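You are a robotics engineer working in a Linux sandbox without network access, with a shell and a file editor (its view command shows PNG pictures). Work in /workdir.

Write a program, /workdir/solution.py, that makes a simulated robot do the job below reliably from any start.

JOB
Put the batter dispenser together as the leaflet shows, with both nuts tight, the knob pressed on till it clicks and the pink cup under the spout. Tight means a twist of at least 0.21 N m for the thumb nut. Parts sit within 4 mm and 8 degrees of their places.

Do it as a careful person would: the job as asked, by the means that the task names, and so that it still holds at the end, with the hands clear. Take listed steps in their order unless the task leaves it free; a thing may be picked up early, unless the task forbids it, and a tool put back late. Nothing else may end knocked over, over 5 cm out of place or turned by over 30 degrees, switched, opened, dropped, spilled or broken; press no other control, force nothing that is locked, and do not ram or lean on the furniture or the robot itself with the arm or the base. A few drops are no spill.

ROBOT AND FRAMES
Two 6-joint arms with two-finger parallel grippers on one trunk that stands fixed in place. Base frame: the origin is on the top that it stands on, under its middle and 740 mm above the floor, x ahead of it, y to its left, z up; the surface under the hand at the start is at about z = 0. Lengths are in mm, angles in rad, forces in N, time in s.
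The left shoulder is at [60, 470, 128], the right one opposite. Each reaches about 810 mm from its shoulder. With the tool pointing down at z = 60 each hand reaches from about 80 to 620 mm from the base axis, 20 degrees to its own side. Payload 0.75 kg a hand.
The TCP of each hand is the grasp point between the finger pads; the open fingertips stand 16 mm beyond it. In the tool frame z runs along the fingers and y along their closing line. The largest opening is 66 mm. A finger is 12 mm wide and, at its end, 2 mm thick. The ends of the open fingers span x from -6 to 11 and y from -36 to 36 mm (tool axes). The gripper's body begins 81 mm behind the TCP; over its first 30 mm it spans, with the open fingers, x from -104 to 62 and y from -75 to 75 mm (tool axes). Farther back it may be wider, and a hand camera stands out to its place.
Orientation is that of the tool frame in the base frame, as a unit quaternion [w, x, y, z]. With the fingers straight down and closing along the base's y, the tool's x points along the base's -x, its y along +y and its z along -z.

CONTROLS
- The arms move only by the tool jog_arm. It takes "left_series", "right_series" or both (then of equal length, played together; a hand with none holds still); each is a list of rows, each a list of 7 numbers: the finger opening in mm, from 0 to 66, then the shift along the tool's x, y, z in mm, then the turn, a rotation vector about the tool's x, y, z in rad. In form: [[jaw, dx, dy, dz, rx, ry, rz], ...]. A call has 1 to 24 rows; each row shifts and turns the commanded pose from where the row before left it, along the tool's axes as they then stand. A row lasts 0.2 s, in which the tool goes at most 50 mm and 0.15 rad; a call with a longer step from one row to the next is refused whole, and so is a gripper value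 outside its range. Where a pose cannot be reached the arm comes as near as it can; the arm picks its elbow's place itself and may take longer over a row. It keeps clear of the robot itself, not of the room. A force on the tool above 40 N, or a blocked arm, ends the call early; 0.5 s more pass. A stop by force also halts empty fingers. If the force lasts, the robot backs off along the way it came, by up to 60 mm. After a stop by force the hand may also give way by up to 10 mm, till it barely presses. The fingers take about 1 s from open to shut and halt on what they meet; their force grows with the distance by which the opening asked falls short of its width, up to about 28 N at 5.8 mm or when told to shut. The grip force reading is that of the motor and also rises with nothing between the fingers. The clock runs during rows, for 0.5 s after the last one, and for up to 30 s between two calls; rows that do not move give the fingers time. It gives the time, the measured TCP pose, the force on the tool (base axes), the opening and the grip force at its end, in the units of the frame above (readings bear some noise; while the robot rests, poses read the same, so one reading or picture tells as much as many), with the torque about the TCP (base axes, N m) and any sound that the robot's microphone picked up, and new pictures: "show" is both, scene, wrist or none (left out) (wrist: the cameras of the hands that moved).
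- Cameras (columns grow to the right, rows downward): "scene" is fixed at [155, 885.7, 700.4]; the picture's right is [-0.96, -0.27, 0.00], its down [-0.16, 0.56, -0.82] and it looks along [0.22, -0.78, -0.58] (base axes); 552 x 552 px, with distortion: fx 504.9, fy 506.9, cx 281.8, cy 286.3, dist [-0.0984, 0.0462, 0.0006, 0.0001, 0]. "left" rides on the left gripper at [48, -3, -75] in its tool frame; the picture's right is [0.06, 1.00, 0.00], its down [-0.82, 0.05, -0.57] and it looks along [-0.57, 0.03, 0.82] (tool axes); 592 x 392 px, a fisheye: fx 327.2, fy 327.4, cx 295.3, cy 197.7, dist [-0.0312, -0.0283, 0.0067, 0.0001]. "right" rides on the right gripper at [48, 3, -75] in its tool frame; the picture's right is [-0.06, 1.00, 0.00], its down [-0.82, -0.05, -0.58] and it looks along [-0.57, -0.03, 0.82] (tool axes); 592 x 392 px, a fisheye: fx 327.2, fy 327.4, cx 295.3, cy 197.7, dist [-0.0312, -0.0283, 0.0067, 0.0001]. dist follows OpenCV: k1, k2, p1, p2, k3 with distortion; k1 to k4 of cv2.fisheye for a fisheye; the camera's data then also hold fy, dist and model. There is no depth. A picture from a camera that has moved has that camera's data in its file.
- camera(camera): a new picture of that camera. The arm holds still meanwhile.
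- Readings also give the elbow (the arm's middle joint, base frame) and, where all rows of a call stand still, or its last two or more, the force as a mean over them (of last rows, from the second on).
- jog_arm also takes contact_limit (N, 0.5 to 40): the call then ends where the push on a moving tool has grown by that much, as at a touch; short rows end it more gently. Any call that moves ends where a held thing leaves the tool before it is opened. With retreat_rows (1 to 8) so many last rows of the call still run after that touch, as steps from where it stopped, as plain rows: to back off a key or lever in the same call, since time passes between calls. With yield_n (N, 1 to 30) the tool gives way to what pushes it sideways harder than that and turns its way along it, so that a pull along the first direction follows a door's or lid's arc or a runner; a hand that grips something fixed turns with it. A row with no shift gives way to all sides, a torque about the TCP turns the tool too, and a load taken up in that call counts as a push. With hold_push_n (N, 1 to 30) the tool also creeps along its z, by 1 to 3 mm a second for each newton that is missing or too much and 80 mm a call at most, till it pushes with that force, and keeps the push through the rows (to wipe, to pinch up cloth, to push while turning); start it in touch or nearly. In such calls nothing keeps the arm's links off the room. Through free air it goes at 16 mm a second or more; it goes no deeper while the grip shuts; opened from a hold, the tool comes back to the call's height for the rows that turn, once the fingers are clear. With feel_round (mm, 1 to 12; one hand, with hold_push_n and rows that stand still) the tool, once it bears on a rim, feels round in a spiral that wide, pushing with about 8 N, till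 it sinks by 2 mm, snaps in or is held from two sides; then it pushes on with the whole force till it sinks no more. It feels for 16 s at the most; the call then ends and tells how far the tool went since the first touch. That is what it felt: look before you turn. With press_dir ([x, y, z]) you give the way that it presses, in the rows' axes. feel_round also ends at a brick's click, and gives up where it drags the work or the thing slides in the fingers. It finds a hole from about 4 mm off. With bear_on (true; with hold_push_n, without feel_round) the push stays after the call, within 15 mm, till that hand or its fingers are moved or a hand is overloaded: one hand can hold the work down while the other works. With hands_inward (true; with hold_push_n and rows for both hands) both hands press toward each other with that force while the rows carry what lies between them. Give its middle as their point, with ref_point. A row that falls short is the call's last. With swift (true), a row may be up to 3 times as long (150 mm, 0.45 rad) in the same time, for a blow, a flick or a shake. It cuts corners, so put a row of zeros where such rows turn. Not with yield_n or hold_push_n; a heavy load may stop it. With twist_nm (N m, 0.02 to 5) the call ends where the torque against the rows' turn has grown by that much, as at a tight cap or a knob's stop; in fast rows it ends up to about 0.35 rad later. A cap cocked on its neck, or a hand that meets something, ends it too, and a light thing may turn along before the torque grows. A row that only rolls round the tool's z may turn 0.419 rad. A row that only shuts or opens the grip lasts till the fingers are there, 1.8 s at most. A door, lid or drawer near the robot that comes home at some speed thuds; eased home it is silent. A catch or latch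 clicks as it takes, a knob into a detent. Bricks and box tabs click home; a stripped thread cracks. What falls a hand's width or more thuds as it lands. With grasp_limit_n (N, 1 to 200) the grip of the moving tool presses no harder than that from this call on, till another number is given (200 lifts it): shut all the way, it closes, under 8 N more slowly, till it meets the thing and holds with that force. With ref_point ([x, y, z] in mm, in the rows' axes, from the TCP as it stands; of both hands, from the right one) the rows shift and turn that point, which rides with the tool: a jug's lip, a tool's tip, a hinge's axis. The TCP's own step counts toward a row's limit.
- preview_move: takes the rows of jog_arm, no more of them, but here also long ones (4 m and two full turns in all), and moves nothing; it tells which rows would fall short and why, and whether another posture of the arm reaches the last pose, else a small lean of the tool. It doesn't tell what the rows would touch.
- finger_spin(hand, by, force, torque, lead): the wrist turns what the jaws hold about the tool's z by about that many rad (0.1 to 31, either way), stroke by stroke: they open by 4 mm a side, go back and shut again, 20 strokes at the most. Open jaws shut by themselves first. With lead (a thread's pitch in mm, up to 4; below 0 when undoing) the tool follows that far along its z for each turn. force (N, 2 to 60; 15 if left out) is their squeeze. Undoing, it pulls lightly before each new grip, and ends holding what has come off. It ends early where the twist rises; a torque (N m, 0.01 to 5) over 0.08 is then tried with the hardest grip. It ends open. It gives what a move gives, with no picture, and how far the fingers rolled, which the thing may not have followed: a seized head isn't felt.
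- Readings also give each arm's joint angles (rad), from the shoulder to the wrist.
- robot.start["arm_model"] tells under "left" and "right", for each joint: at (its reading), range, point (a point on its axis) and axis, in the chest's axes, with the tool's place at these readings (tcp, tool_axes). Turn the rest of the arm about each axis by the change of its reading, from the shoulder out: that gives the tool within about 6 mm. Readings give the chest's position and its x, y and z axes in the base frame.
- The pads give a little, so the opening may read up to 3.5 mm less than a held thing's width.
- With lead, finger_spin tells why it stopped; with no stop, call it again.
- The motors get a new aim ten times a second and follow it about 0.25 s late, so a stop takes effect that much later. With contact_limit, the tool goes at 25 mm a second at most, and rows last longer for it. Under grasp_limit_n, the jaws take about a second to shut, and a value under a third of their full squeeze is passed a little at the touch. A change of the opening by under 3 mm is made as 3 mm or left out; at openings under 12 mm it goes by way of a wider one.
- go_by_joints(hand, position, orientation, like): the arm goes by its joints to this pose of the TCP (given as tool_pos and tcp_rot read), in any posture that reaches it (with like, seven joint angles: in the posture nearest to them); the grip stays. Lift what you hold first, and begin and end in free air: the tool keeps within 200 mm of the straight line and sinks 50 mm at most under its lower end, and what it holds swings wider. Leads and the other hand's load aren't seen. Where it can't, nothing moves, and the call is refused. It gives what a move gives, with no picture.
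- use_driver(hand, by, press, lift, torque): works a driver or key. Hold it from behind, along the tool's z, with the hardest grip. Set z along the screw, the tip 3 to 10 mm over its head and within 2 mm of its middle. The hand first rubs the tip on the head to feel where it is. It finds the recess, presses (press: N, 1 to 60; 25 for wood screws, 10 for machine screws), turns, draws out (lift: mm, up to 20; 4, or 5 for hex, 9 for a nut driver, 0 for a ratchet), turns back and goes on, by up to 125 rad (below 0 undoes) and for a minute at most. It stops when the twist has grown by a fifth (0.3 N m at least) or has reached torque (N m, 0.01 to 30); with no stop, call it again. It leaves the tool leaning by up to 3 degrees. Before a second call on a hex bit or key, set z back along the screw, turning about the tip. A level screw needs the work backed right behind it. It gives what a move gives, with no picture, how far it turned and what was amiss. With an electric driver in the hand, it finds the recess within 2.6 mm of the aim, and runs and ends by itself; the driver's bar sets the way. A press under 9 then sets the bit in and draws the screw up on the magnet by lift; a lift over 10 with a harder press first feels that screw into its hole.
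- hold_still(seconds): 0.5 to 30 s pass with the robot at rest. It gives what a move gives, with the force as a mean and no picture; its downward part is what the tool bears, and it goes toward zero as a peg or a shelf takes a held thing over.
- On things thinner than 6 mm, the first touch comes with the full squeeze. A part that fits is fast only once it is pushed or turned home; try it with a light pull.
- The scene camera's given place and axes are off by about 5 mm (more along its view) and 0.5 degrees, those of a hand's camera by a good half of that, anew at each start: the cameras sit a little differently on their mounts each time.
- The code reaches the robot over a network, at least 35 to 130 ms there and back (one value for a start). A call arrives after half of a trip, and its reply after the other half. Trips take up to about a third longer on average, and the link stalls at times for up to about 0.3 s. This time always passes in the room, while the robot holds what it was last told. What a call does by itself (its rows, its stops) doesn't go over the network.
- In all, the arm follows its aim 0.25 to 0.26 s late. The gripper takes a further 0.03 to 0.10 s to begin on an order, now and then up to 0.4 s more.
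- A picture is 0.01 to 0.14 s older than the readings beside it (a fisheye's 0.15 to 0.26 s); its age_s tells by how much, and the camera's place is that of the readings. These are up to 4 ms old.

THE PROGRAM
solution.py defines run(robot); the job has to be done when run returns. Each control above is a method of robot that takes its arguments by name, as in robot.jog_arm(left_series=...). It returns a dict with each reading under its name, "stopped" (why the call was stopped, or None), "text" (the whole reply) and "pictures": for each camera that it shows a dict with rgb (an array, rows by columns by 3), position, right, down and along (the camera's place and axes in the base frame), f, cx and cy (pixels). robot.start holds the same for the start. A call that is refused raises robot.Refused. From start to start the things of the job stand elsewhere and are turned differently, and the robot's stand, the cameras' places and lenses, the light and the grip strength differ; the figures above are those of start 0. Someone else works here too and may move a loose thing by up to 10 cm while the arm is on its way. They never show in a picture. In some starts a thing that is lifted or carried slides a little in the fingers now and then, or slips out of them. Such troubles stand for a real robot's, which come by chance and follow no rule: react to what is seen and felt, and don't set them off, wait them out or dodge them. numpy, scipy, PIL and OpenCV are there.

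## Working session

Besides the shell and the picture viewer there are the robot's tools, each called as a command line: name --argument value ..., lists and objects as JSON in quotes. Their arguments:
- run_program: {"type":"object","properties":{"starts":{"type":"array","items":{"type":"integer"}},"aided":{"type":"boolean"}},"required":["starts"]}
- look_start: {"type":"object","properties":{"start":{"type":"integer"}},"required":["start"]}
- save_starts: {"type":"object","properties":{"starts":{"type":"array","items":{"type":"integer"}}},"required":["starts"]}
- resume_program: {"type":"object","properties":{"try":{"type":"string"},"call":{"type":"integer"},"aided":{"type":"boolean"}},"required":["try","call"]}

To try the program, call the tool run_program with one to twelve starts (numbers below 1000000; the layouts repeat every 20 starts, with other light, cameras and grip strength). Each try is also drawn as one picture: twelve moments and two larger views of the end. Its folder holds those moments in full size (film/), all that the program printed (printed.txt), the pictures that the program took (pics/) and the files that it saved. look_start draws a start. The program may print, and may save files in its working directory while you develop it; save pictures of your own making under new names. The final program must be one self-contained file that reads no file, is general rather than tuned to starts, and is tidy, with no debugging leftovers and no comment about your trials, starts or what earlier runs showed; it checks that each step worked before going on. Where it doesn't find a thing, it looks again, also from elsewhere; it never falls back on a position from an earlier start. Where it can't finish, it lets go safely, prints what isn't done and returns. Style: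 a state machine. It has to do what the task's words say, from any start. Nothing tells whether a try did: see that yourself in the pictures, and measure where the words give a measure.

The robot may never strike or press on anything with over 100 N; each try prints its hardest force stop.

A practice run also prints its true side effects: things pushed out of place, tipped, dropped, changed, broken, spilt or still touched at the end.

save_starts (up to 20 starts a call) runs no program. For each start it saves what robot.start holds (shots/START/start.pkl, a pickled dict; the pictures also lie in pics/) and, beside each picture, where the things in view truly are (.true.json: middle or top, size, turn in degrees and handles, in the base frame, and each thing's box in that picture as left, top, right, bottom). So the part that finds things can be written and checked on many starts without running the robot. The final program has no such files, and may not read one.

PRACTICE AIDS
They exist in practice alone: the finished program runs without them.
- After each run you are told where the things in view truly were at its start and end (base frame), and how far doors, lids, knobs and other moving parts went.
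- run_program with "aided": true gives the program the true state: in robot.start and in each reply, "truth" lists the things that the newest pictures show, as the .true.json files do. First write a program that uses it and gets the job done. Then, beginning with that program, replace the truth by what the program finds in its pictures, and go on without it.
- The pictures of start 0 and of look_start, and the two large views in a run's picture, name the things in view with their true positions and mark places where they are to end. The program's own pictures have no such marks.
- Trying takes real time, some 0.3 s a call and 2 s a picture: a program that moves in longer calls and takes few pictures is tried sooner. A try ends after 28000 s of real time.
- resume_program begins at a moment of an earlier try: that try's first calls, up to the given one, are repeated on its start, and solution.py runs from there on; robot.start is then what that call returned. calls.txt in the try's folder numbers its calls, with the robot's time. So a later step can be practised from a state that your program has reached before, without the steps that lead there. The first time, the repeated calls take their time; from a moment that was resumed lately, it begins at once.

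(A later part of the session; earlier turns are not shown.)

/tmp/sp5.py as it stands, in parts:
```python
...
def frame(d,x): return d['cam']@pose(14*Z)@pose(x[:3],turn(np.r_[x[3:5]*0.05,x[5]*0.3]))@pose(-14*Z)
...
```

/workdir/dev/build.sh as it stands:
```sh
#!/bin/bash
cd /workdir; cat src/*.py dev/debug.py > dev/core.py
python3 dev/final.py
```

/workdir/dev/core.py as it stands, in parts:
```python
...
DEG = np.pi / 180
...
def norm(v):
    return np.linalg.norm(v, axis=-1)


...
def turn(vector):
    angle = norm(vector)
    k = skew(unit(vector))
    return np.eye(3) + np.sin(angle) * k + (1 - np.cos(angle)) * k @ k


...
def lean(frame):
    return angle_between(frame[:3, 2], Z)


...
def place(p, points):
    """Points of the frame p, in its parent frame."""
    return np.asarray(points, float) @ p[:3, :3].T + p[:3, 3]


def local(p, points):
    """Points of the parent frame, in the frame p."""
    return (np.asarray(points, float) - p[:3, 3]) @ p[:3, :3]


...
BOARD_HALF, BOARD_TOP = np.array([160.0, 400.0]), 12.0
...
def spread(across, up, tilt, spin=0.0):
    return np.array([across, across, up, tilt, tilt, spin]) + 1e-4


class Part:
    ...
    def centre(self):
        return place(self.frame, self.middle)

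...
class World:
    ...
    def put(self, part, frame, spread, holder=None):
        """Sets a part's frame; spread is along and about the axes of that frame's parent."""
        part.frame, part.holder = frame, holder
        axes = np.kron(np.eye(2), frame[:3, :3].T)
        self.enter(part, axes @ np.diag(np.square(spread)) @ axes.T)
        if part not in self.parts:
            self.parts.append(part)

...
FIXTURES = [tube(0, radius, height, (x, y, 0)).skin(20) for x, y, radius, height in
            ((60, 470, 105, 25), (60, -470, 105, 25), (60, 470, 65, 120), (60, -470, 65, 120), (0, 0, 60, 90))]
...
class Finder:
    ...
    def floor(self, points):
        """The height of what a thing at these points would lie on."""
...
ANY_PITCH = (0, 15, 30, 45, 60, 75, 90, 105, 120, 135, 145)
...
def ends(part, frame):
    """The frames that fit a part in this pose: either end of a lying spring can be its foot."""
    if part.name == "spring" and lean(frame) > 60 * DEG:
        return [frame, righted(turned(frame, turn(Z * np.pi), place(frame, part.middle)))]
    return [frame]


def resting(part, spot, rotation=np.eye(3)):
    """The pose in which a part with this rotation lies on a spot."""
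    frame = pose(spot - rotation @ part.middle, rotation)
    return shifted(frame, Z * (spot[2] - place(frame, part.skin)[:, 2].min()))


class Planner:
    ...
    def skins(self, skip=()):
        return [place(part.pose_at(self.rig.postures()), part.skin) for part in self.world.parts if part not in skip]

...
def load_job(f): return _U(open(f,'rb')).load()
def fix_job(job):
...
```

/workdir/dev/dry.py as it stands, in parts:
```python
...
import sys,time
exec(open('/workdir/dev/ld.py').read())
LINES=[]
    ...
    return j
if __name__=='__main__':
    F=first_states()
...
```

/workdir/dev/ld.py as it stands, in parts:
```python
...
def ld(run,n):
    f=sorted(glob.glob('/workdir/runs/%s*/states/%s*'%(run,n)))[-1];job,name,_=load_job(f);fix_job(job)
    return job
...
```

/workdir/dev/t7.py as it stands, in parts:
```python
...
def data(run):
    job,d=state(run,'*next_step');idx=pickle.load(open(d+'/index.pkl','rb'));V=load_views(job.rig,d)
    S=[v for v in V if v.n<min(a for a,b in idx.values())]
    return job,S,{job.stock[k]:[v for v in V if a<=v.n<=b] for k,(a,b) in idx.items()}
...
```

```bash
cd /workdir; python3 dev/sm.py 054 | cut -c1-160 | head -40; grep -n " rod bonus" runs/054_start1042/log.txt | awk '$8>0.45' | cut -c1-130 | tail -22; ls runs/054_start1042/dbg | tail -12
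```

```text
===== 054_start1042 layout 2 1194 1296 STATE recover the rod in the funnel
survey@287 [389 yoke] tw. 29. 32. 32.] [578 first nut] put_by@597 
   611 600 TROUBLE the nut is not in sight
survey@611 tw. 29. 29. 38.] [827 second nut] [879 funnel] 
   901 890 <jog_arm> stopped in row 6 (right hand): the held thing left the tool; the commanded pose is now the measured one stopped in row 6 (right hand): the 
   901 890 TROUBLE a move was stopped: stopped in row 6 (right hand): the held thing left the tool; the commanded pose is now the measured one
survey@903 
   954 953 TROUBLE the rod is not in sight
survey@954 
   1008 1037 TROUBLE there is no way to take the rod
survey@1008 
   1056 1096 TROUBLE there is no way to take the rod
survey@1056 
   1113 1170 TROUBLE the rod is not where it was
survey@1115 
   1146 1220 TROUBLE the rod is not in sight
survey@1146 
   1194 1296 TROUBLE there is no way to take the rod

514:1100 1150       rod bonus 0.02 support 0.48 884 [390.7 -30.   26.8] tilt 85
516:1104 1159       rod bonus 0.00 support 0.40 316 [388.  -33.5  31.6] tilt 87
517:1104 1161       rod bonus 0.00 support 0.65 131 [296.4 -95.4  39.1] tilt 95
518:1104 1161       rod bonus 0.00 support 0.31 143 [306.1 -72.8  40. ] tilt 96
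519:1104 1161       rod bonus 0.00 support 0.34 370 [367.7  54.1  24.5] tilt 99
520:1104 1161       rod bonus 0.00 support 0.42 213 [ 305.9 -102.2   49.3] tilt 87
521:1104 1161       rod bonus 0.00 support 0.29 297 [389.3 -30.5  27.1] tilt 86
537:1142 1208       rod bonus 0.02 support 0.56 611 [387.5 -35.2  32.7] tilt 86
539:1146 1218       rod bonus 0.00 support 0.37 377 [386.1 -37.   33.7] tilt 85
540:1146 1220       rod bonus 0.00 support 0.20 485 [446.6 -98.2  50.4] tilt 98
541:1146 1220       rod bonus 0.00 support 0.44 408 [457.  -87.4  45.6] tilt 90
542:1146 1220       rod bonus 0.00 support 0.36 506 [404.3  12.   51.5] tilt 83
543:1146 1220       rod bonus 0.00 support 0.28 392 [457.  -96.7  46.9] tilt 85
544:1146 1220       rod bonus 0.00 support 0.34 386 [386.6 -36.2  33.9] tilt 85
557:1190 1282       rod bonus 0.03 support 0.53 1175 [386.  -38.8  37.9] tilt 79
558:1190 1282       rod bonus 0.02 support 0.44 1056 [382.3 -39.6  36.1] tilt 98
560:1194 1292       rod bonus 0.00 support 0.40 450 [383.8 -42.3  38.2] tilt 79
561:1194 1293       rod bonus 0.00 support 0.41 148 [305.9  13.8  49.4] tilt 87
562:1194 1293       rod bonus 0.00 support 0.47 120 [289.3  33.1  52.1] tilt 101
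563:1194 1293       rod bonus 0.00 support 0.52 172 [301.6  11.3  49.4] tilt 87
564:1194 1293       rod bonus 0.00 support 0.72 492 [384.  -45.5  44.8] tilt 73
565:1194 1293       rod bonus 0.00 support 0.48 455 [385.2 -40.4  38.8] tilt 79
159_1142.jpg
160_1142.jpg
161_1190.jpg
162_1190.jpg
163_1190.jpg
164_1190.jpg
165_1190.jpg
166_1190.jpg
167_1190.jpg
168_1190.jpg
169_1194.jpg
170_1194.jpg
```

View /workdir/runs/054_start1042/film.png

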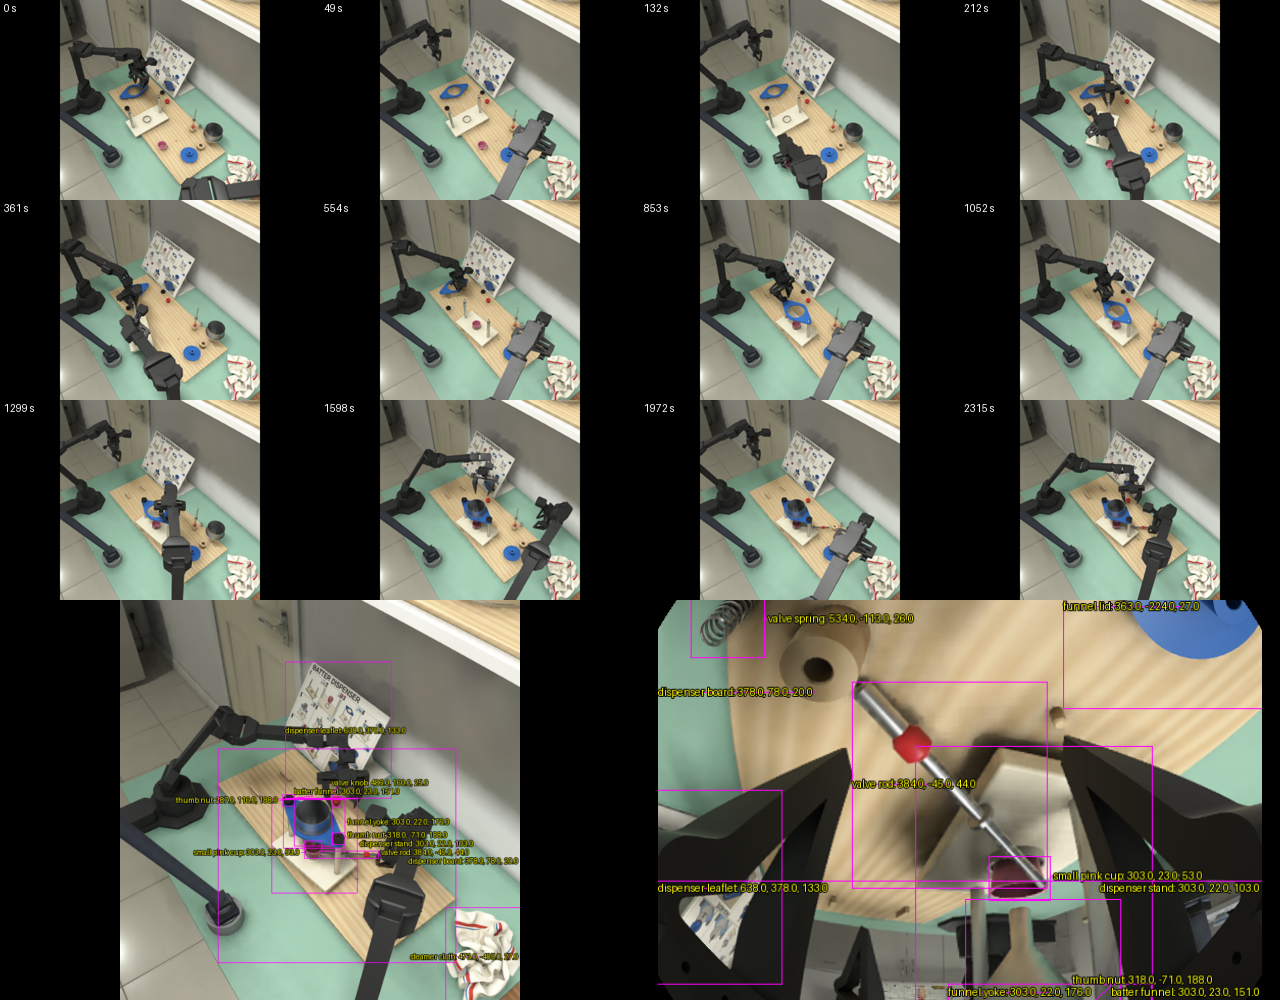

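```bash
cd /workdir; for d in runs/0{3[6-9],4[0-68],54}_start*; do [ -f $d/printed.txt ] || continue; n=$(grep -c "left the tool" $d/printed.txt); s=$(grep -c "has slipped" $d/printed.txt); ok=$(grep -c "is put together" $d/printed.txt); echo "$(basename $d):$n/$s/$ok"; done | tr '\n' ' '; echo; grep -B1 -A1 "TROUBLE.*left the tool" runs/0{3[6-9],4[0-68],54}_start*/log.txt | grep "STATE recover" | cut -c1-120
```

```text
036_start121:0/0/1 036_start122:0/0/0 036_start127:0/0/1 036_start128:0/0/1 036_start129:0/0/1 036_start132:0/0/1 036_start133:0/0/1 036_start139:0/1/0 037_start140:1/0/1 037_start143:0/0/1 037_start144:0/0/1 037_start145:2/0/1 037_start146:0/0/1 037_start150:1/0/0 037_start151:1/0/0 037_start154:0/0/0 038_start170:0/1/0 038_start171:0/0/1 038_start173:0/0/0 038_start174:0/0/1 038_start175:0/0/1 038_start176:0/0/0 038_start177:0/0/1 038_start178:0/0/1 039_start170:0/0/0 040_start181:1/0/1 040_start182:0/0/1 040_start189:0/0/1 040_start190:6/0/1 040_start193:2/1/1 040_start195:1/2/0 040_start196:0/0/0 040_start198:0/0/1 046_start1008:0/0/1 046_start1025:0/0/1 046_start1049:1/0/1 046_start1066:0/0/1 046_start190:0/0/1 046_start195:0/0/1 046_start196:0/0/1 046_start198:1/0/0 048_start1004:0/2/1 048_start1010:0/4/1 048_start1014:0/0/1 048_start1038:0/0/0 048_start1042:1/0/0 048_start1055:0/0/0 048_start1063:0/0/1 048_start1081:0/0/1 054_start1042:1/0/0 
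runs/037_start140/log.txt-  93  261 STATE recover the yoke on the posts
runs/037_start145/log.txt- 466  758 STATE recover the second nut tight
runs/037_start145/log.txt- 709 1113 STATE recover the lid on the funnel
runs/037_start150/log.txt- 267  481 STATE recover the first nut tight
runs/037_start151/log.txt- 241  449 STATE recover the first nut tight
runs/046_start1049/log.txt- 480  715 STATE recover the second nut tight
runs/046_start198/log.txt- 397  603 STATE recover the second nut tight
runs/048_start1042/log.txt- 283  526 STATE recover the yoke on the posts
runs/054_start1042/log.txt- 901  890 STATE recover the rod in the funnel
```

```bash
cd /workdir; ls runs/048_start1063/states | grep choose_grasp | tr '\n' ' '; ls runs/048_start1014/states | grep choose_grasp | tr '\n' ' '; cat > dev/cover.py <<'EOF'
exec(open('/workdir/dev/ld.py').read())
import time
core.log=lambda *a:0
TILTS=dict(nut=[0,180,38,90,90],knob=[0,180,90,75],cup=[0,180,78,78],funnel=[66,66,180],spring=[90],lid=[0,17,180,150],rod=[90],yoke=[0])
def scenes(name):
    out=[]
    for run in ('048_start1063','048_start1014','048_start1081','048_start1004'):
        for f in sorted(glob.glob('/workdir/runs/%s/states/*choose_grasp*'%run)):
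            j=load_job(f)[0];fix_job(j)
            if j.step.name==name: out.append(j);break
    return out
def sample_pose(j,rng,touch):
    p=j.part;B=j.board.frame
    T=cKDTree(np.vstack(j.planner.skins([p])+FIXTURES[:-1]));pts=T.data[T.data[:,2]>1]
    onb=(abs(local(B,pts)[:,:2])<BOARD_HALF-3).all(1)&(pts[:,2]<13);T=cKDTree(pts[~onb])
    while True:
        R=turn(Z*rng.uniform(0,6.3))@turn(Y*rng.choice(TILTS[p.name])*DEG);s=j.stand.frame[:3,3]*[1,1,0]+rng.normal(0,[130,200,0])
        way=turn(Z*rng.uniform(0,6.3))@X;h=float(j.finder.floor(s))
        def ok(s):
            x,y,_=local(B,s);at=resting(p,s+h*Z,R);sk=place(at,p.skin)
            return -420<x<370 and -420<y<580 and float(j.finder.floor(s))==h and (j.finder.floor(sk)<=h).all() and T.query(sk[sk[:,2]>h+2])[0].min()>2.5 and not (x>170 and y>70) and norm(abs(s-60*X)-470*Y)>105 and norm(s)>60
        if not ok(s): continue
        if touch:
            for k in range(100):
                if not ok(s+2*way): break
                s=s+2*way
            x,y,_=local(B,s)
            if k==99 or j.finder.floor(s+2*way)<h or not(-415<x<365 and -415<y<575): continue
        return resting(p,s+h*Z,R)
def one(a):
    name,seed=a;rng=np.random.default_rng(seed);J=scenes(name);out=[]
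    for i in range(N):
        j=J[i%len(J)];touch=i//len(J)%2;at=sample_pose(j,rng,touch);j.world.put(j.part,at,spread(1,1,.01));t=time.time()
        picks=[p for e in ends(j.part,at) for p in j.planner.picks(j.part,e,ANY_PITCH)]
        out.append((touch,len(picks)>0,local(j.board.frame,j.part.centre()).round(),round(lean(at)/DEG),local(j.stand.frame,j.part.centre()).round(),time.time()-t))
    return name,out
if __name__=='__main__':
    N=int(sys.argv[1])
    from multiprocessing import Pool
    for name,out in Pool(2).imap(one,[(n,1) for n in (sys.argv[2:] or TILTS)]):
        print(name,'free %.2f touching %.2f  %.1fs'%(np.mean([o[1] for o in out if not o[0]]),np.mean([o[1] for o in out if o[0]]),np.mean([o[5] for o in out])))
        print('    ',' '.join('%s(%d,%d,%d|%d)'%('ft'[o[0]],*o[2],o[3]) for o in out if not o[1]),flush=True)
EOF
OMP_NUM_THREADS=1 timeout 570 python3 dev/cover.py 40
```

```text
0107_choose_grasp.pkl 0151_choose_grasp.pkl 0193_choose_grasp.pkl 0365_choose_grasp.pkl 0394_choose_grasp.pkl 0579_choose_grasp.pkl 0619_choose_grasp.pkl 0663_choose_grasp.pkl 0715_choose_grasp.pkl 0766_choose_grasp.pkl 0036_choose_grasp.pkl 0078_choose_grasp.pkl 0120_choose_grasp.pkl 0288_choose_grasp.pkl 0316_choose_grasp.pkl 0353_choose_grasp.pkl 0514_choose_grasp.pkl 0556_choose_grasp.pkl 0600_choose_grasp.pkl 0650_choose_grasp.pkl 0705_choose_grasp.pkl nut free 0.85 touching 0.80  1.2s
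     f(71,-130,28|90) t(69,-11,21|0) t(12,-221,28|90) f(75,-93,21|180) f(81,-4,46|0) t(-18,34,49|38) t(133,-174,21|180)
knob free 0.85 touching 0.60  1.6s
     f(73,-130,27|75) t(77,-208,27|90) t(55,-6,25|0) t(-77,-157,27|75) f(-100,-46,50|180) t(-93,-130,27|90) t(-322,32,15|75) t(-3,66,52|90) t(-67,-157,27|90) f(69,-34,25|180) t(-99,-68,27|90)
cup free 0.70 touching 0.80  1.0s
     f(-137,-52,28|180) f(25,-208,27|180) f(-124,-130,27|180) f(74,-94,27|180) f(-55,72,52|180) t(81,-147,27|0) f(52,356,28|180) t(-82,9,27|180) t(-108,-67,34|78) t(15,-118,27|180)
funnel free 0.95 touching 0.95  1.4s
     f(152,72,48|66) t(52,-82,48|66)
spring free 0.65 touching 0.35  4.3s
     f(30,-21,44|90) t(-175,-164,7|90) t(86,-77,19|90) t(2,10,44|90) f(122,80,19|90) f(74,-155,19|90) t(-87,67,19|90) t(29,-105,19|90) f(-70,-74,44|90) t(-102,-60,44|90) t(-173,182,7|90) t(-109,-212,19|90) f(103,-210,19|90) t(-257,14,7|90) t(101,60,19|90) t(-110,-182,19|90) f(-46,64,44|90) f(-114,-164,19|90) t(-172,106,7|90) t(114,-157,19|90)
lid free 0.50 touching 0.50  0.4s
     f(-1,-260,33|150) f(38,463,21|150) f(-16,-278,27|180) t(-208,12,21|150) t(82,135,33|150) f(64,-117,33|150) f(58,391,27|180) f(-43,-199,27|180) t(7,-254,27|180) t(-5,-199,27|180) f(81,-100,27|180) f(-53,-126,27|180) t(41,28,52|180) t(-208,98,15|180) t(-132,-66,27|180) f(-151,-78,33|150) f(107,48,33|150) t(157,81,27|180) t(14,230,27|180) t(70,278,33|150)
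rod free 0.90 touching 0.80  1.6s
     f(-26,-61,46|90) t(-82,66,46|90) t(-190,105,9|90) f(211,9,9|90) t(205,9,9|90) t(157,116,21|90)
yoke free 0.85 touching 0.80  0.3s
     t(152,-305,16|0) t(220,-409,4|0) f(-35,198,16|0) f(244,-78,4|0) t(76,-29,41|0) f(288,-323,4|0) t(61,-70,16|0)
```

```bash
cd /workdir; cut -c1-120 runs/040_start190/printed.txt runs/040_start193/printed.txt runs/040_start181/printed.txt runs/040_start195/printed.txt | head -40; sed -n '/^def facing/,/^$/p;/^def lean/,/^$/p' src/10_geometry.py; sed -n '/^# ---- own drops/,$p' dev/debug.py; cat dev/stub_drop.py
```

```text
Trouble in tighten: a turn was stopped: stopped in row 3 (left hand): the held thing left the tool; the commanded pose i
Trouble in tighten: a move was stopped: stopped in row 1 (left hand): the held thing left the tool; the commanded pose i
Trouble in stroke: a turn was stopped: stopped in row 5 (left hand): the held thing left the tool; the commanded pose is
Trouble in stroke: a turn was stopped: stopped in row 5 (left hand): the held thing left the tool; the commanded pose is
Trouble in stroke: a turn was stopped: stopped in row 5 (left hand): the held thing left the tool; the commanded pose is
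Trouble in tighten: a turn was stopped: stopped in row 3 (left hand): the held thing left the tool; the commanded pose i
Trouble in pick: the spring is not where it was
The dispenser is put together.
Trouble in clear_site: the cup is not where it was
Trouble in tighten: a turn was stopped: stopped in row 3 (left hand): the held thing left the tool; the commanded pose i
Trouble in stroke: a turn was stopped: stopped in row 4 (right hand): the held thing left the tool; the commanded pose i
Trouble in pick: the funnel has slipped
The dispenser is put together.
Trouble in clear_site: the nut is not where it was
Trouble in tighten: a move was stopped: stopped in row 1 (left hand): the held thing left the tool; the commanded pose i
The dispenser is put together.
Trouble in put_by: a move was stopped: stopped in row 5 (left hand): the held thing left the tool; the commanded pose is
Trouble in pick: the nut has slipped
Trouble in next_step: the nut is not in sight
Trouble in pick: the nut is not where it was
Trouble in pick: the nut has slipped
Trouble in choose_grasp: there is no way to take the nut
Trouble in choose_grasp: there is no way to take the nut
Trouble in choose_grasp: there is no way to take the nut
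Trouble in choose_grasp: there is no way to take the nut
Trouble in choose_grasp: there is no way to take the nut
Trouble in choose_grasp: there is no way to take the nut
Not done: the second nut tight, the funnel in the yoke, the rod in the funnel, the spring over the rod, the lid on the f
def lean(frame):
    return angle_between(frame[:3, 2], Z)

def facing(yaw, pitch=0.0):
    """Tool axes: fingers down, then raised by pitch toward the heading yaw."""
    return turn(Z * yaw) @ turn(-Y * pitch) @ np.diag([-1.0, 1.0, -1.0])

# ---- own drops, to test the recovery
DROP={}
_jog=Rig.jog
def _dropjog(s,series,**o):
    h=DROP.get('hand')
    if h in series:
        rows=np.array(series[h]);rows[max(DROP['left'],0):,0]=DROP['open'];DROP['left']-=len(rows);series={**series,h:rows}
    return _jog(s,series,**o)
Rig.jog=_dropjog
_go=Worker.go
def _dropgo(s,hand,goal,jaw=None):
    part=s.load(hand);k=len(getattr(s,'mounted',()))
    if part and k in DROP.get('steps',()) and s.stand_ready and travel(hand.joints,goal)>80:
        DROP['steps'].remove(k);n=max(travel(hand.joints,goal)/35,4)
        DROP.update(hand=hand,left=int(DROP['dice'].uniform(0,1.1)*n),open=min(66,hand.opening+14));log('DROP',part.name,DROP['left'],'of',int(n))
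        try: _go(s,hand,goal,jaw)
        finally: DROP['hand']=None
        if hand.opening<part.grip.width+3 and part.name!='funnel': s.rig.set_jaws([hand],DROP['open'])
        s.rig.set_jaws([hand],0);raise Trouble('dropped on purpose')
    _go(s,hand,goal,jaw)
Worker.go=_dropgo
def arm_drops(count):
    seed=int(os.getcwd().split('start')[-1]);DROP['dice']=np.random.default_rng(seed);DROP['steps']=set(DROP['dice'].permutation(9)[:count].tolist());log('DROPS',DROP['steps'])
import sys;sys.path.insert(0,'/workdir/dev')
from core import *
def run(robot):
    arm_drops(4)
    dev_run(robot,lambda j,s:j.counts['troubles',len(j.mounted)]>4)
```

```bash
cd /workdir; wc -l src/*.py; ls runs | tail -20
```

```text
   116 src/10_geometry.py
   197 src/20_shapes.py
   138 src/30_parts.py
    89 src/40_arm.py
   147 src/50_view.py
   213 src/60_world.py
   220 src/70_hand.py
   127 src/75_space.py
   243 src/78_finder.py
   195 src/80_plans.py
   108 src/82_stand.py
   270 src/86_skills.py
   503 src/90_job.py
  2566 total
046_start195
046_start196
046_start198
047_start200
047_start201
047_start202
047_start203
047_start204
047_start205
047_start206
047_start211
048_start1004
048_start1010
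048_start1014
048_start1038
048_start1042
048_start1055
048_start1063
048_start1081
054_start1042
```

```bash
cd /workdir; bash dev/build.sh; cat src/78_finder.py
```

```text
unused []
undefined set()
2541 lines; longest 152
# ----------------------------------------------------------------------------- finding

# The outline of the bare part of the table, in the board's frame.
TABLE = np.array([(-425, -440, 0), (375, -440, 0), (375, 590, 0), (-425, 590, 0), (-425, -440, 0)])


def table_grid(step):
    xs, ys = np.arange(-116, 760, step), np.arange(-560, 560, step)
    return np.stack(np.meshgrid(xs, ys, [0.0], indexing="ij"), -1)[:, :, 0]


def colour_share(masks, colour, points):
    """In what share of the views, each within its mask, a point has the colour; near views count for more."""
    hits, total = np.zeros(points.shape[:-1]), np.zeros(points.shape[:-1])
    for view, mask in masks.items():
        pixels = view.project(points)
        weight = sample(mask, pixels) * (250 / norm(points - view.eye).clip(250)) ** 2
        hits += weight * sample(view.tints[colour], pixels) / 255
        total += weight
    return hits / (total + 0.15)


def attitudes(part):
    """The rotations in which a part is looked for."""
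    if part.name == "leaflet":
        return [turn(Z * yaw * DEG) @ turn(Y * LEAFLET_LEAN) for yaw in range(-30, 31, 5)]
    if part.name in ("stand", "yoke"):
        return [turn(Z * yaw * DEG) for yaw in range(0, 180, 5)]
    tilts = dict(funnel=(0, 66, 75, 180), rod=(0, 84, 96), spring=(0, 90), lid=(0, 17, 150, 180)).get(part.name, (0, 22, 48, 75, 100, 135, 180))
    return [turn(Z * heading) @ turn(Y * tilt * DEG) for tilt in tilts
            for heading in np.linspace(0, 2 * np.pi, 1 + int((14 + part.reach / 4) * np.sin(tilt * DEG)), endpoint=False)]


def all_attitudes(part):
    """Rotations all round, as far as they differ for the part."""
    flat = part.name == "yoke"
    return [turn(Z * heading) @ turn(Y * tilt) @ turn(Z * spin) for tilt in np.arange(0, 91 if flat else 181, 15) * DEG
            for heading in np.linspace(0, 2 * np.pi, 1 + int(24 * np.sin(tilt)), endpoint=False) for spin in np.arange(0, 180 if flat else 1, 15) * DEG]


class Finder:
    """Finds parts by their colour, then by their outline, in several views at once."""

    def __init__(self, world, board):
        self.world, self.board, self.dice = world, board, np.random.default_rng(0)

    def find_board(self, views):
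        """Finds the board as wood on green, and calibrates the arms on it."""
        grid, masks, options = table_grid(8), {view: view.free for view in views}, []
        wood = (colour_share(masks, "wood", grid) - colour_share(masks, "green", grid)).astype(np.float32)
        offsets = np.stack(np.meshgrid(*[np.arange(-480, 481, 8)] * 2, [0], indexing="ij"), -1)[:, :, 0]
        for yaw in np.arange(-45, 46, 2) * DEG:
            beyond = (abs(offsets @ turn(Z * yaw))[..., :2] - BOARD_HALF).max(-1)
            merit = cv2.filter2D(wood, -1, -np.sign(beyond) * (abs(beyond) < 48), borderType=cv2.BORDER_CONSTANT)
            options.append((merit.max(), pose(grid.reshape(-1, 3)[merit.argmax()], turn(Z * yaw))))
        saved = self.world.snapshot()
        self.world.put(self.board, max(options, key=lambda option: option[0])[1], spread(15, 0.2, 0.0005, 0.04))
        self.world.fit(views, [self.board], (24, 16, 10, 6, 4, 3, 2, 1.5, 1))
        log("   board", describe(self.board.frame), self.world.support(views, self.board))
        if self.world.support(views, self.board)[0] < SEEN:
            self.world.lose(self.board)
            self.world.restore(saved, views)
        return self.board.frame is not None

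    def floor(self, points):
        """The height of what a thing at these points would lie on."""
        height = BOARD_TOP * (abs(local(self.board.frame, points)[..., :2]) < BOARD_HALF).all(-1)
        for part in self.world.parts:
            if part.name == "stand":
                on_plate = (abs(local(part.frame, points)[..., :2]) < PLATE_HALF).all(-1)
                height = np.where(on_plate, part.frame[2, 3] + PLATE_TOP, height)
        return height

    def sunk(self, part):
        """How deep a small part would lie in its floor."""
        skin = place(part.frame, part.skin)
        return (self.floor(skin).min() - skin[:, 2].min()) * (part.name in SMALL)

    def unexplained(self, view, colour):
        """The mask of a view without the known things that might have this colour."""
        mask, clouds = view.free.copy(), list(FIXTURES)
        for part in self.world.parts:
            if colour in ("steel", "glint", "black", "pale") or COLOURS.get(part.name) in (colour, "pink") or part.name == "leaflet":
                flat = part is self.board or (part.name == "stand" and colour != "steel")
                clouds += [place(part.pose_at(view.joints), solid.skin(8)) for solid in part.solids[flat:]]
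        for cloud in clouds:
            cloud = cloud[local(view.pose, cloud)[:, 2] > 0]
            if len(cloud) > 2:
                cv2.fillConvexPoly(mask, cv2.convexHull(view.project(cloud).round().astype(np.int32)), 0)
        return cv2.erode(mask, np.ones((7, 7), np.uint8))

    def table_mask(self, view):
        outline = place(self.board.frame, np.linspace(TABLE[:-1], TABLE[1:], 20, axis=1).reshape(-1, 3))
        return cv2.fillPoly(np.zeros_like(view.free), [view.project(outline).round().astype(np.int32)], 1)

    def spots(self, views, part, count):
        """Places on the table that have the part's colour and that nothing known explains."""
        step = np.clip(part.reach / 8, 3, 8)
        grid = table_grid(step)
        heights = dict(leaflet=(50,), stand=(22,), funnel=(45, 100), rod=(8, PLUG), spring=(7, 14)).get(part.name, (part.middle[2],))
        masks, merit = {view: self.unexplained(view, COLOURS[part.name]) * self.table_mask(view) for view in views}, 0
        open_table = (norm(grid) > 75) & (norm(abs(grid - 60 * X) - 470 * Y) > 125)
        for height in heights:
            share = colour_share(masks, COLOURS[part.name], grid + Z * (self.floor(grid)[..., None] + height)) * open_table
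            blur = min(part.reach, 100 if part.name != "rod" else 12) / 3 / step
            merit = np.maximum(merit, cv2.GaussianBlur(share, (0, 0), blur) - 0.5 * cv2.GaussianBlur(share, (0, 0), 3 * blur))
        peaks = (merit == cv2.dilate(merit, np.ones((7, 7), np.uint8))) & (merit > max(0.04, 0.3 * merit.max()))
        return sorted(zip(merit[peaks], grid[peaks]), key=lambda peak: -peak[0])[:count]

    def merits(self, views, part, frame, motions, blur, covers=()):
        """How well the part's outline matches, to about blur mm, after each of some small motions (4 x 4) of the frame."""
        edges, total = 0, 1e-6
        for view in views:
            points, tangents = part.outline(frame, view.eye, max(part.reach / 12, 3) / 300)
            for cover in covers:
                shown = ~cover.hides(cover.frame, points, view.eye)
                points, tangents, total = points[shown], tangents[shown], total + 0.3 * np.sum(~shown)
            if len(points) > 8:
                zoom = max(np.round(800 / norm(view.eye - points.mean(0))) / 2, 1)
                pixels = view.project(points @ motions[:, :3, :3].transpose(0, 2, 1) + motions[:, None, :3, 3])
                edges += view.agreement(pixels, view.normals(points, tangents)[1], blur * zoom, part.glints()).sum(1) * zoom ** 0.5
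                total += 0.7 * sample(view.free, pixels).sum(1) + 0.3 * len(points)
        return edges / total + np.zeros(len(motions))

    def scatter(self, pivot, doubt, count):
        """Random small motions along and about the axes of a pivot; the first one is none."""
        steps = self.dice.normal(0, doubt, (count, 6)) * (np.arange(count) > 0)[:, None]
        motions = np.tile(np.eye(4), (count, 1, 1))
        motions[:, :3, :3], motions[:, :3, 3] = Rotation.from_rotvec(steps[:, 3:]).as_matrix(), steps[:, :3]
        return pivot @ motions @ inverse(pivot)

    def polish(self, views, part, frame, doubt, covers=()):
        """Climbs to the nearest pose that matches well: (merit, frame)."""
        for blur, share in ((3, 1.0), (2, 0.6), (1.5, 0.4), (1, 0.25), (1, 0.15)):
            motions = self.scatter(pose(place(frame, part.middle)), share * doubt, 120)
            merits = self.merits(views, part, frame, motions, blur, covers)
            frame = motions[merits.argmax()] @ frame
        return merits.max(), frame

    def find_coils(self, view, part, tilt):
        """Finds the wire of a held spring, whose many edges would mislead a plain fit; returns its support."""
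        tool, options, fits = part.holder.tool(view.joints[part.holder]), [], []
        for phase in np.arange(12) * np.pi / 6:
            part.held_solids, frame = coil_solids(phase), tool @ part.frame
            for share, count in ((1, 1500), (0.2, 300)):
                motions = self.scatter(tool @ pose(part.centre()), share * np.array([2.5, 0.2, 2.5, 0.005, tilt, 0.005]), count)
                merits = self.merits([view], part, frame, motions, 0.12)
                frame = motions[merits.argmax()] @ frame
            options.append((merits.max(), part.held_solids, inverse(tool) @ frame))
        for _, solids, frame in sorted(options, key=lambda option: -option[0])[:6]:
            saved, part.held_solids = self.world.snapshot(), solids
            self.world.put(part, frame, spread(2, 2, 0.03, 0.03), part.holder)
            self.world.fit([view], [part], (2, 1.5, 1, 1))
            fits.append((self.world.support([view], part)[0], self.world.snapshot()))
            self.world.restore(saved, [view])
        log("   coils", np.array([fit[0] for fit in fits]) * 100)
        support, snapshot = max(fits, key=lambda fit: fit[0])
        self.world.restore(snapshot, [view])
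        return support

    def poses_at(self, views, part, spot):
        """The likeliest poses of a part that lies near a spot, and no lower than that: (merit, frame) each."""
        centre = np.r_[spot[:2], max(self.floor(spot), spot[2]) + min(part.middle[2], 50)]
        views = [view for view in views if sample(view.free, view.project(centre[None]))[0] > 0] or views
        views = sorted(views, key=lambda view: norm(view.eye - centre))[:5]
        reach = dict(leaflet=160, funnel=40, rod=90, stand=75, yoke=40).get(part.name, 8)
        steps = np.linspace(-reach, reach, int(np.sqrt(reach) * 1.1) * 2 + 1)
        motions = np.array([pose((x, y, 0)) for x in steps for y in steps])
        found = []
        for rotation in attitudes(part):
            frame = pose(spot - rotation @ part.middle, rotation)
            skin = place(frame, part.skin)
            frame[2, 3] += (self.floor(skin).clip(spot[2]) - skin[:, 2]).max()
            for rise in dict(yoke=(0, 12), stand=(0, -6)).get(part.name, (0,)):
                merits = self.merits(views, part, shifted(frame, rise * Z), motions, 3 if reach > 8 else 1.5)
                found.append((merits.max() + 0.03 * (abs(rotation[2, 2]) > 0.99), shifted(motions[merits.argmax()] @ frame, rise * Z)))
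        doubt = spread(steps[1] - steps[0], 3, 0, 0) + np.r_[0, 0, 0, np.full(3, min(5 / part.reach, 0.2))]
        found = sorted(found, key=lambda option: -option[0])
        return [self.polish(views, part, frame, doubt) for _, frame in found[:4]] + [option for option in found[:8] if abs(option[1][2, 2]) > 0.99][:1]

    def choose(self, views, part, guesses, searches=()):
        """Enters the part at the best of some (bonus, frame) guesses; returns its support, 0 if none fits."""
        fits, tilt = [], min(4 / part.reach, 0.15)
        for bonus, frame in guesses:
            saved = self.world.snapshot()
            self.world.put(part, frame, spread(3, 3, tilt, tilt))
            self.world.fit(views, [part], (2.5, 2, 1.5, 1, 1), searches)
            support, count = self.world.support(views, part)
            log("     ", part.name, "bonus %.2f support %.2f" % (bonus, support), count, place(part.frame, part.middle), "tilt %.0f" % (lean(part.frame) / DEG))
            if support > SEEN and count > 20:
                support -= 0.04 * np.clip(self.sunk(part) - 2, 0, 8)
                fits.append((support + bonus, support, self.world.snapshot()))
            self.world.restore(saved, views)
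            self.world.lose(part)
        if not fits:
            return 0.0
        _, support, snapshot = max(fits, key=lambda fit: fit[0])
        self.world.restore(snapshot, views)
        return support

    def find(self, views, part):
        """Enters the part where the views of the whole table show it; tells whether they do."""
        self.world.lose(part)
        found = []
        for tint, spot in self.spots(views, part, 3):
            if tint ** 2 * 0.3 > max([score for score, _ in found], default=0):
                found += [(merit * tint ** 2 / 2, frame) for merit, frame in self.poses_at(views, part, spot)]
        return self.choose(views, part, [guess for guess in sorted(found, key=lambda guess: -guess[0])[:5] if guess[0] > 0.015]) > 0

    def poses_about(self, views, part, mark, anchor):
        """The likeliest poses of a part, in whatever attitude, that have a point of it near an anchor: (merit, frame) each."""
        views = [view for view in views if sample(view.free, view.project(anchor[None]))[0] > 0]
        views = sorted(views, key=lambda view: norm(view.eye - anchor))[:5]
        stride, tilt, found = np.clip(part.reach / 10, 3, 10), min(8 / part.reach, 0.2), []
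        motions = np.array([pose(stride * np.array(shift)) for shift in itertools.product(range(-2, 3), repeat=3)])
        covers = [other for other in self.world.parts if other.name == "funnel"]
        for rotation in all_attitudes(part):
            frame = pose(anchor - rotation @ mark, rotation)
            merits = self.merits(views, part, frame, motions, 3, covers)
            found.append((merits.max(), motions[merits.argmax()] @ frame))
        found = sorted(found, key=lambda option: -option[0])[:6]
        return [self.polish(views, part, frame, spread(stride, stride, tilt, tilt), covers) for _, frame in found]

    def find_propped(self, views, part, seat):
        """Enters a part that has fallen onto or against the dispenser, at its colour or near its seat; tells whether it is there."""
        colour, steps = COLOURS[part.name], np.arange(-200, 201, 8.0)
        mark, size = (PLUG * Z, 12) if part.name == "rod" else (part.middle, part.reach)
        grid = np.stack(np.meshgrid(seat[0, 3] + steps, seat[1, 3] + steps, np.arange(16, 280, 8.0), indexing="ij"), -1)
        share = gaussian_filter(colour_share({view: self.unexplained(view, colour) for view in views}, colour, grid), size / 24)
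        anchors = grid.reshape(-1, 3)[share.argmax()], place(seat, mark) + 20 * Z
        guesses = [(0, frame) for anchor in anchors for _, frame in self.poses_about(views, part, mark, anchor)]
        if self.choose(views, part, guesses, (8, 4)) < PROPPED_SEEN:
            self.world.lose(part)
        return part.frame is not None

    def refind(self, views, part):
        """Enters the part anew from close views of the place where it was; tells whether they show it."""
        before, saved = part.frame, self.world.snapshot()
        if self.choose(views, part, [(0, before)], (10, 4)) < CLEARLY_SEEN:
            self.world.restore(saved, views)
            guesses = self.poses_at(views, part, part.centre() * [1, 1, 0])
            self.choose(views, part, [(0, frame) for _, frame in guesses] + [(0, before)], (4,))
        return part.frame is not None
```

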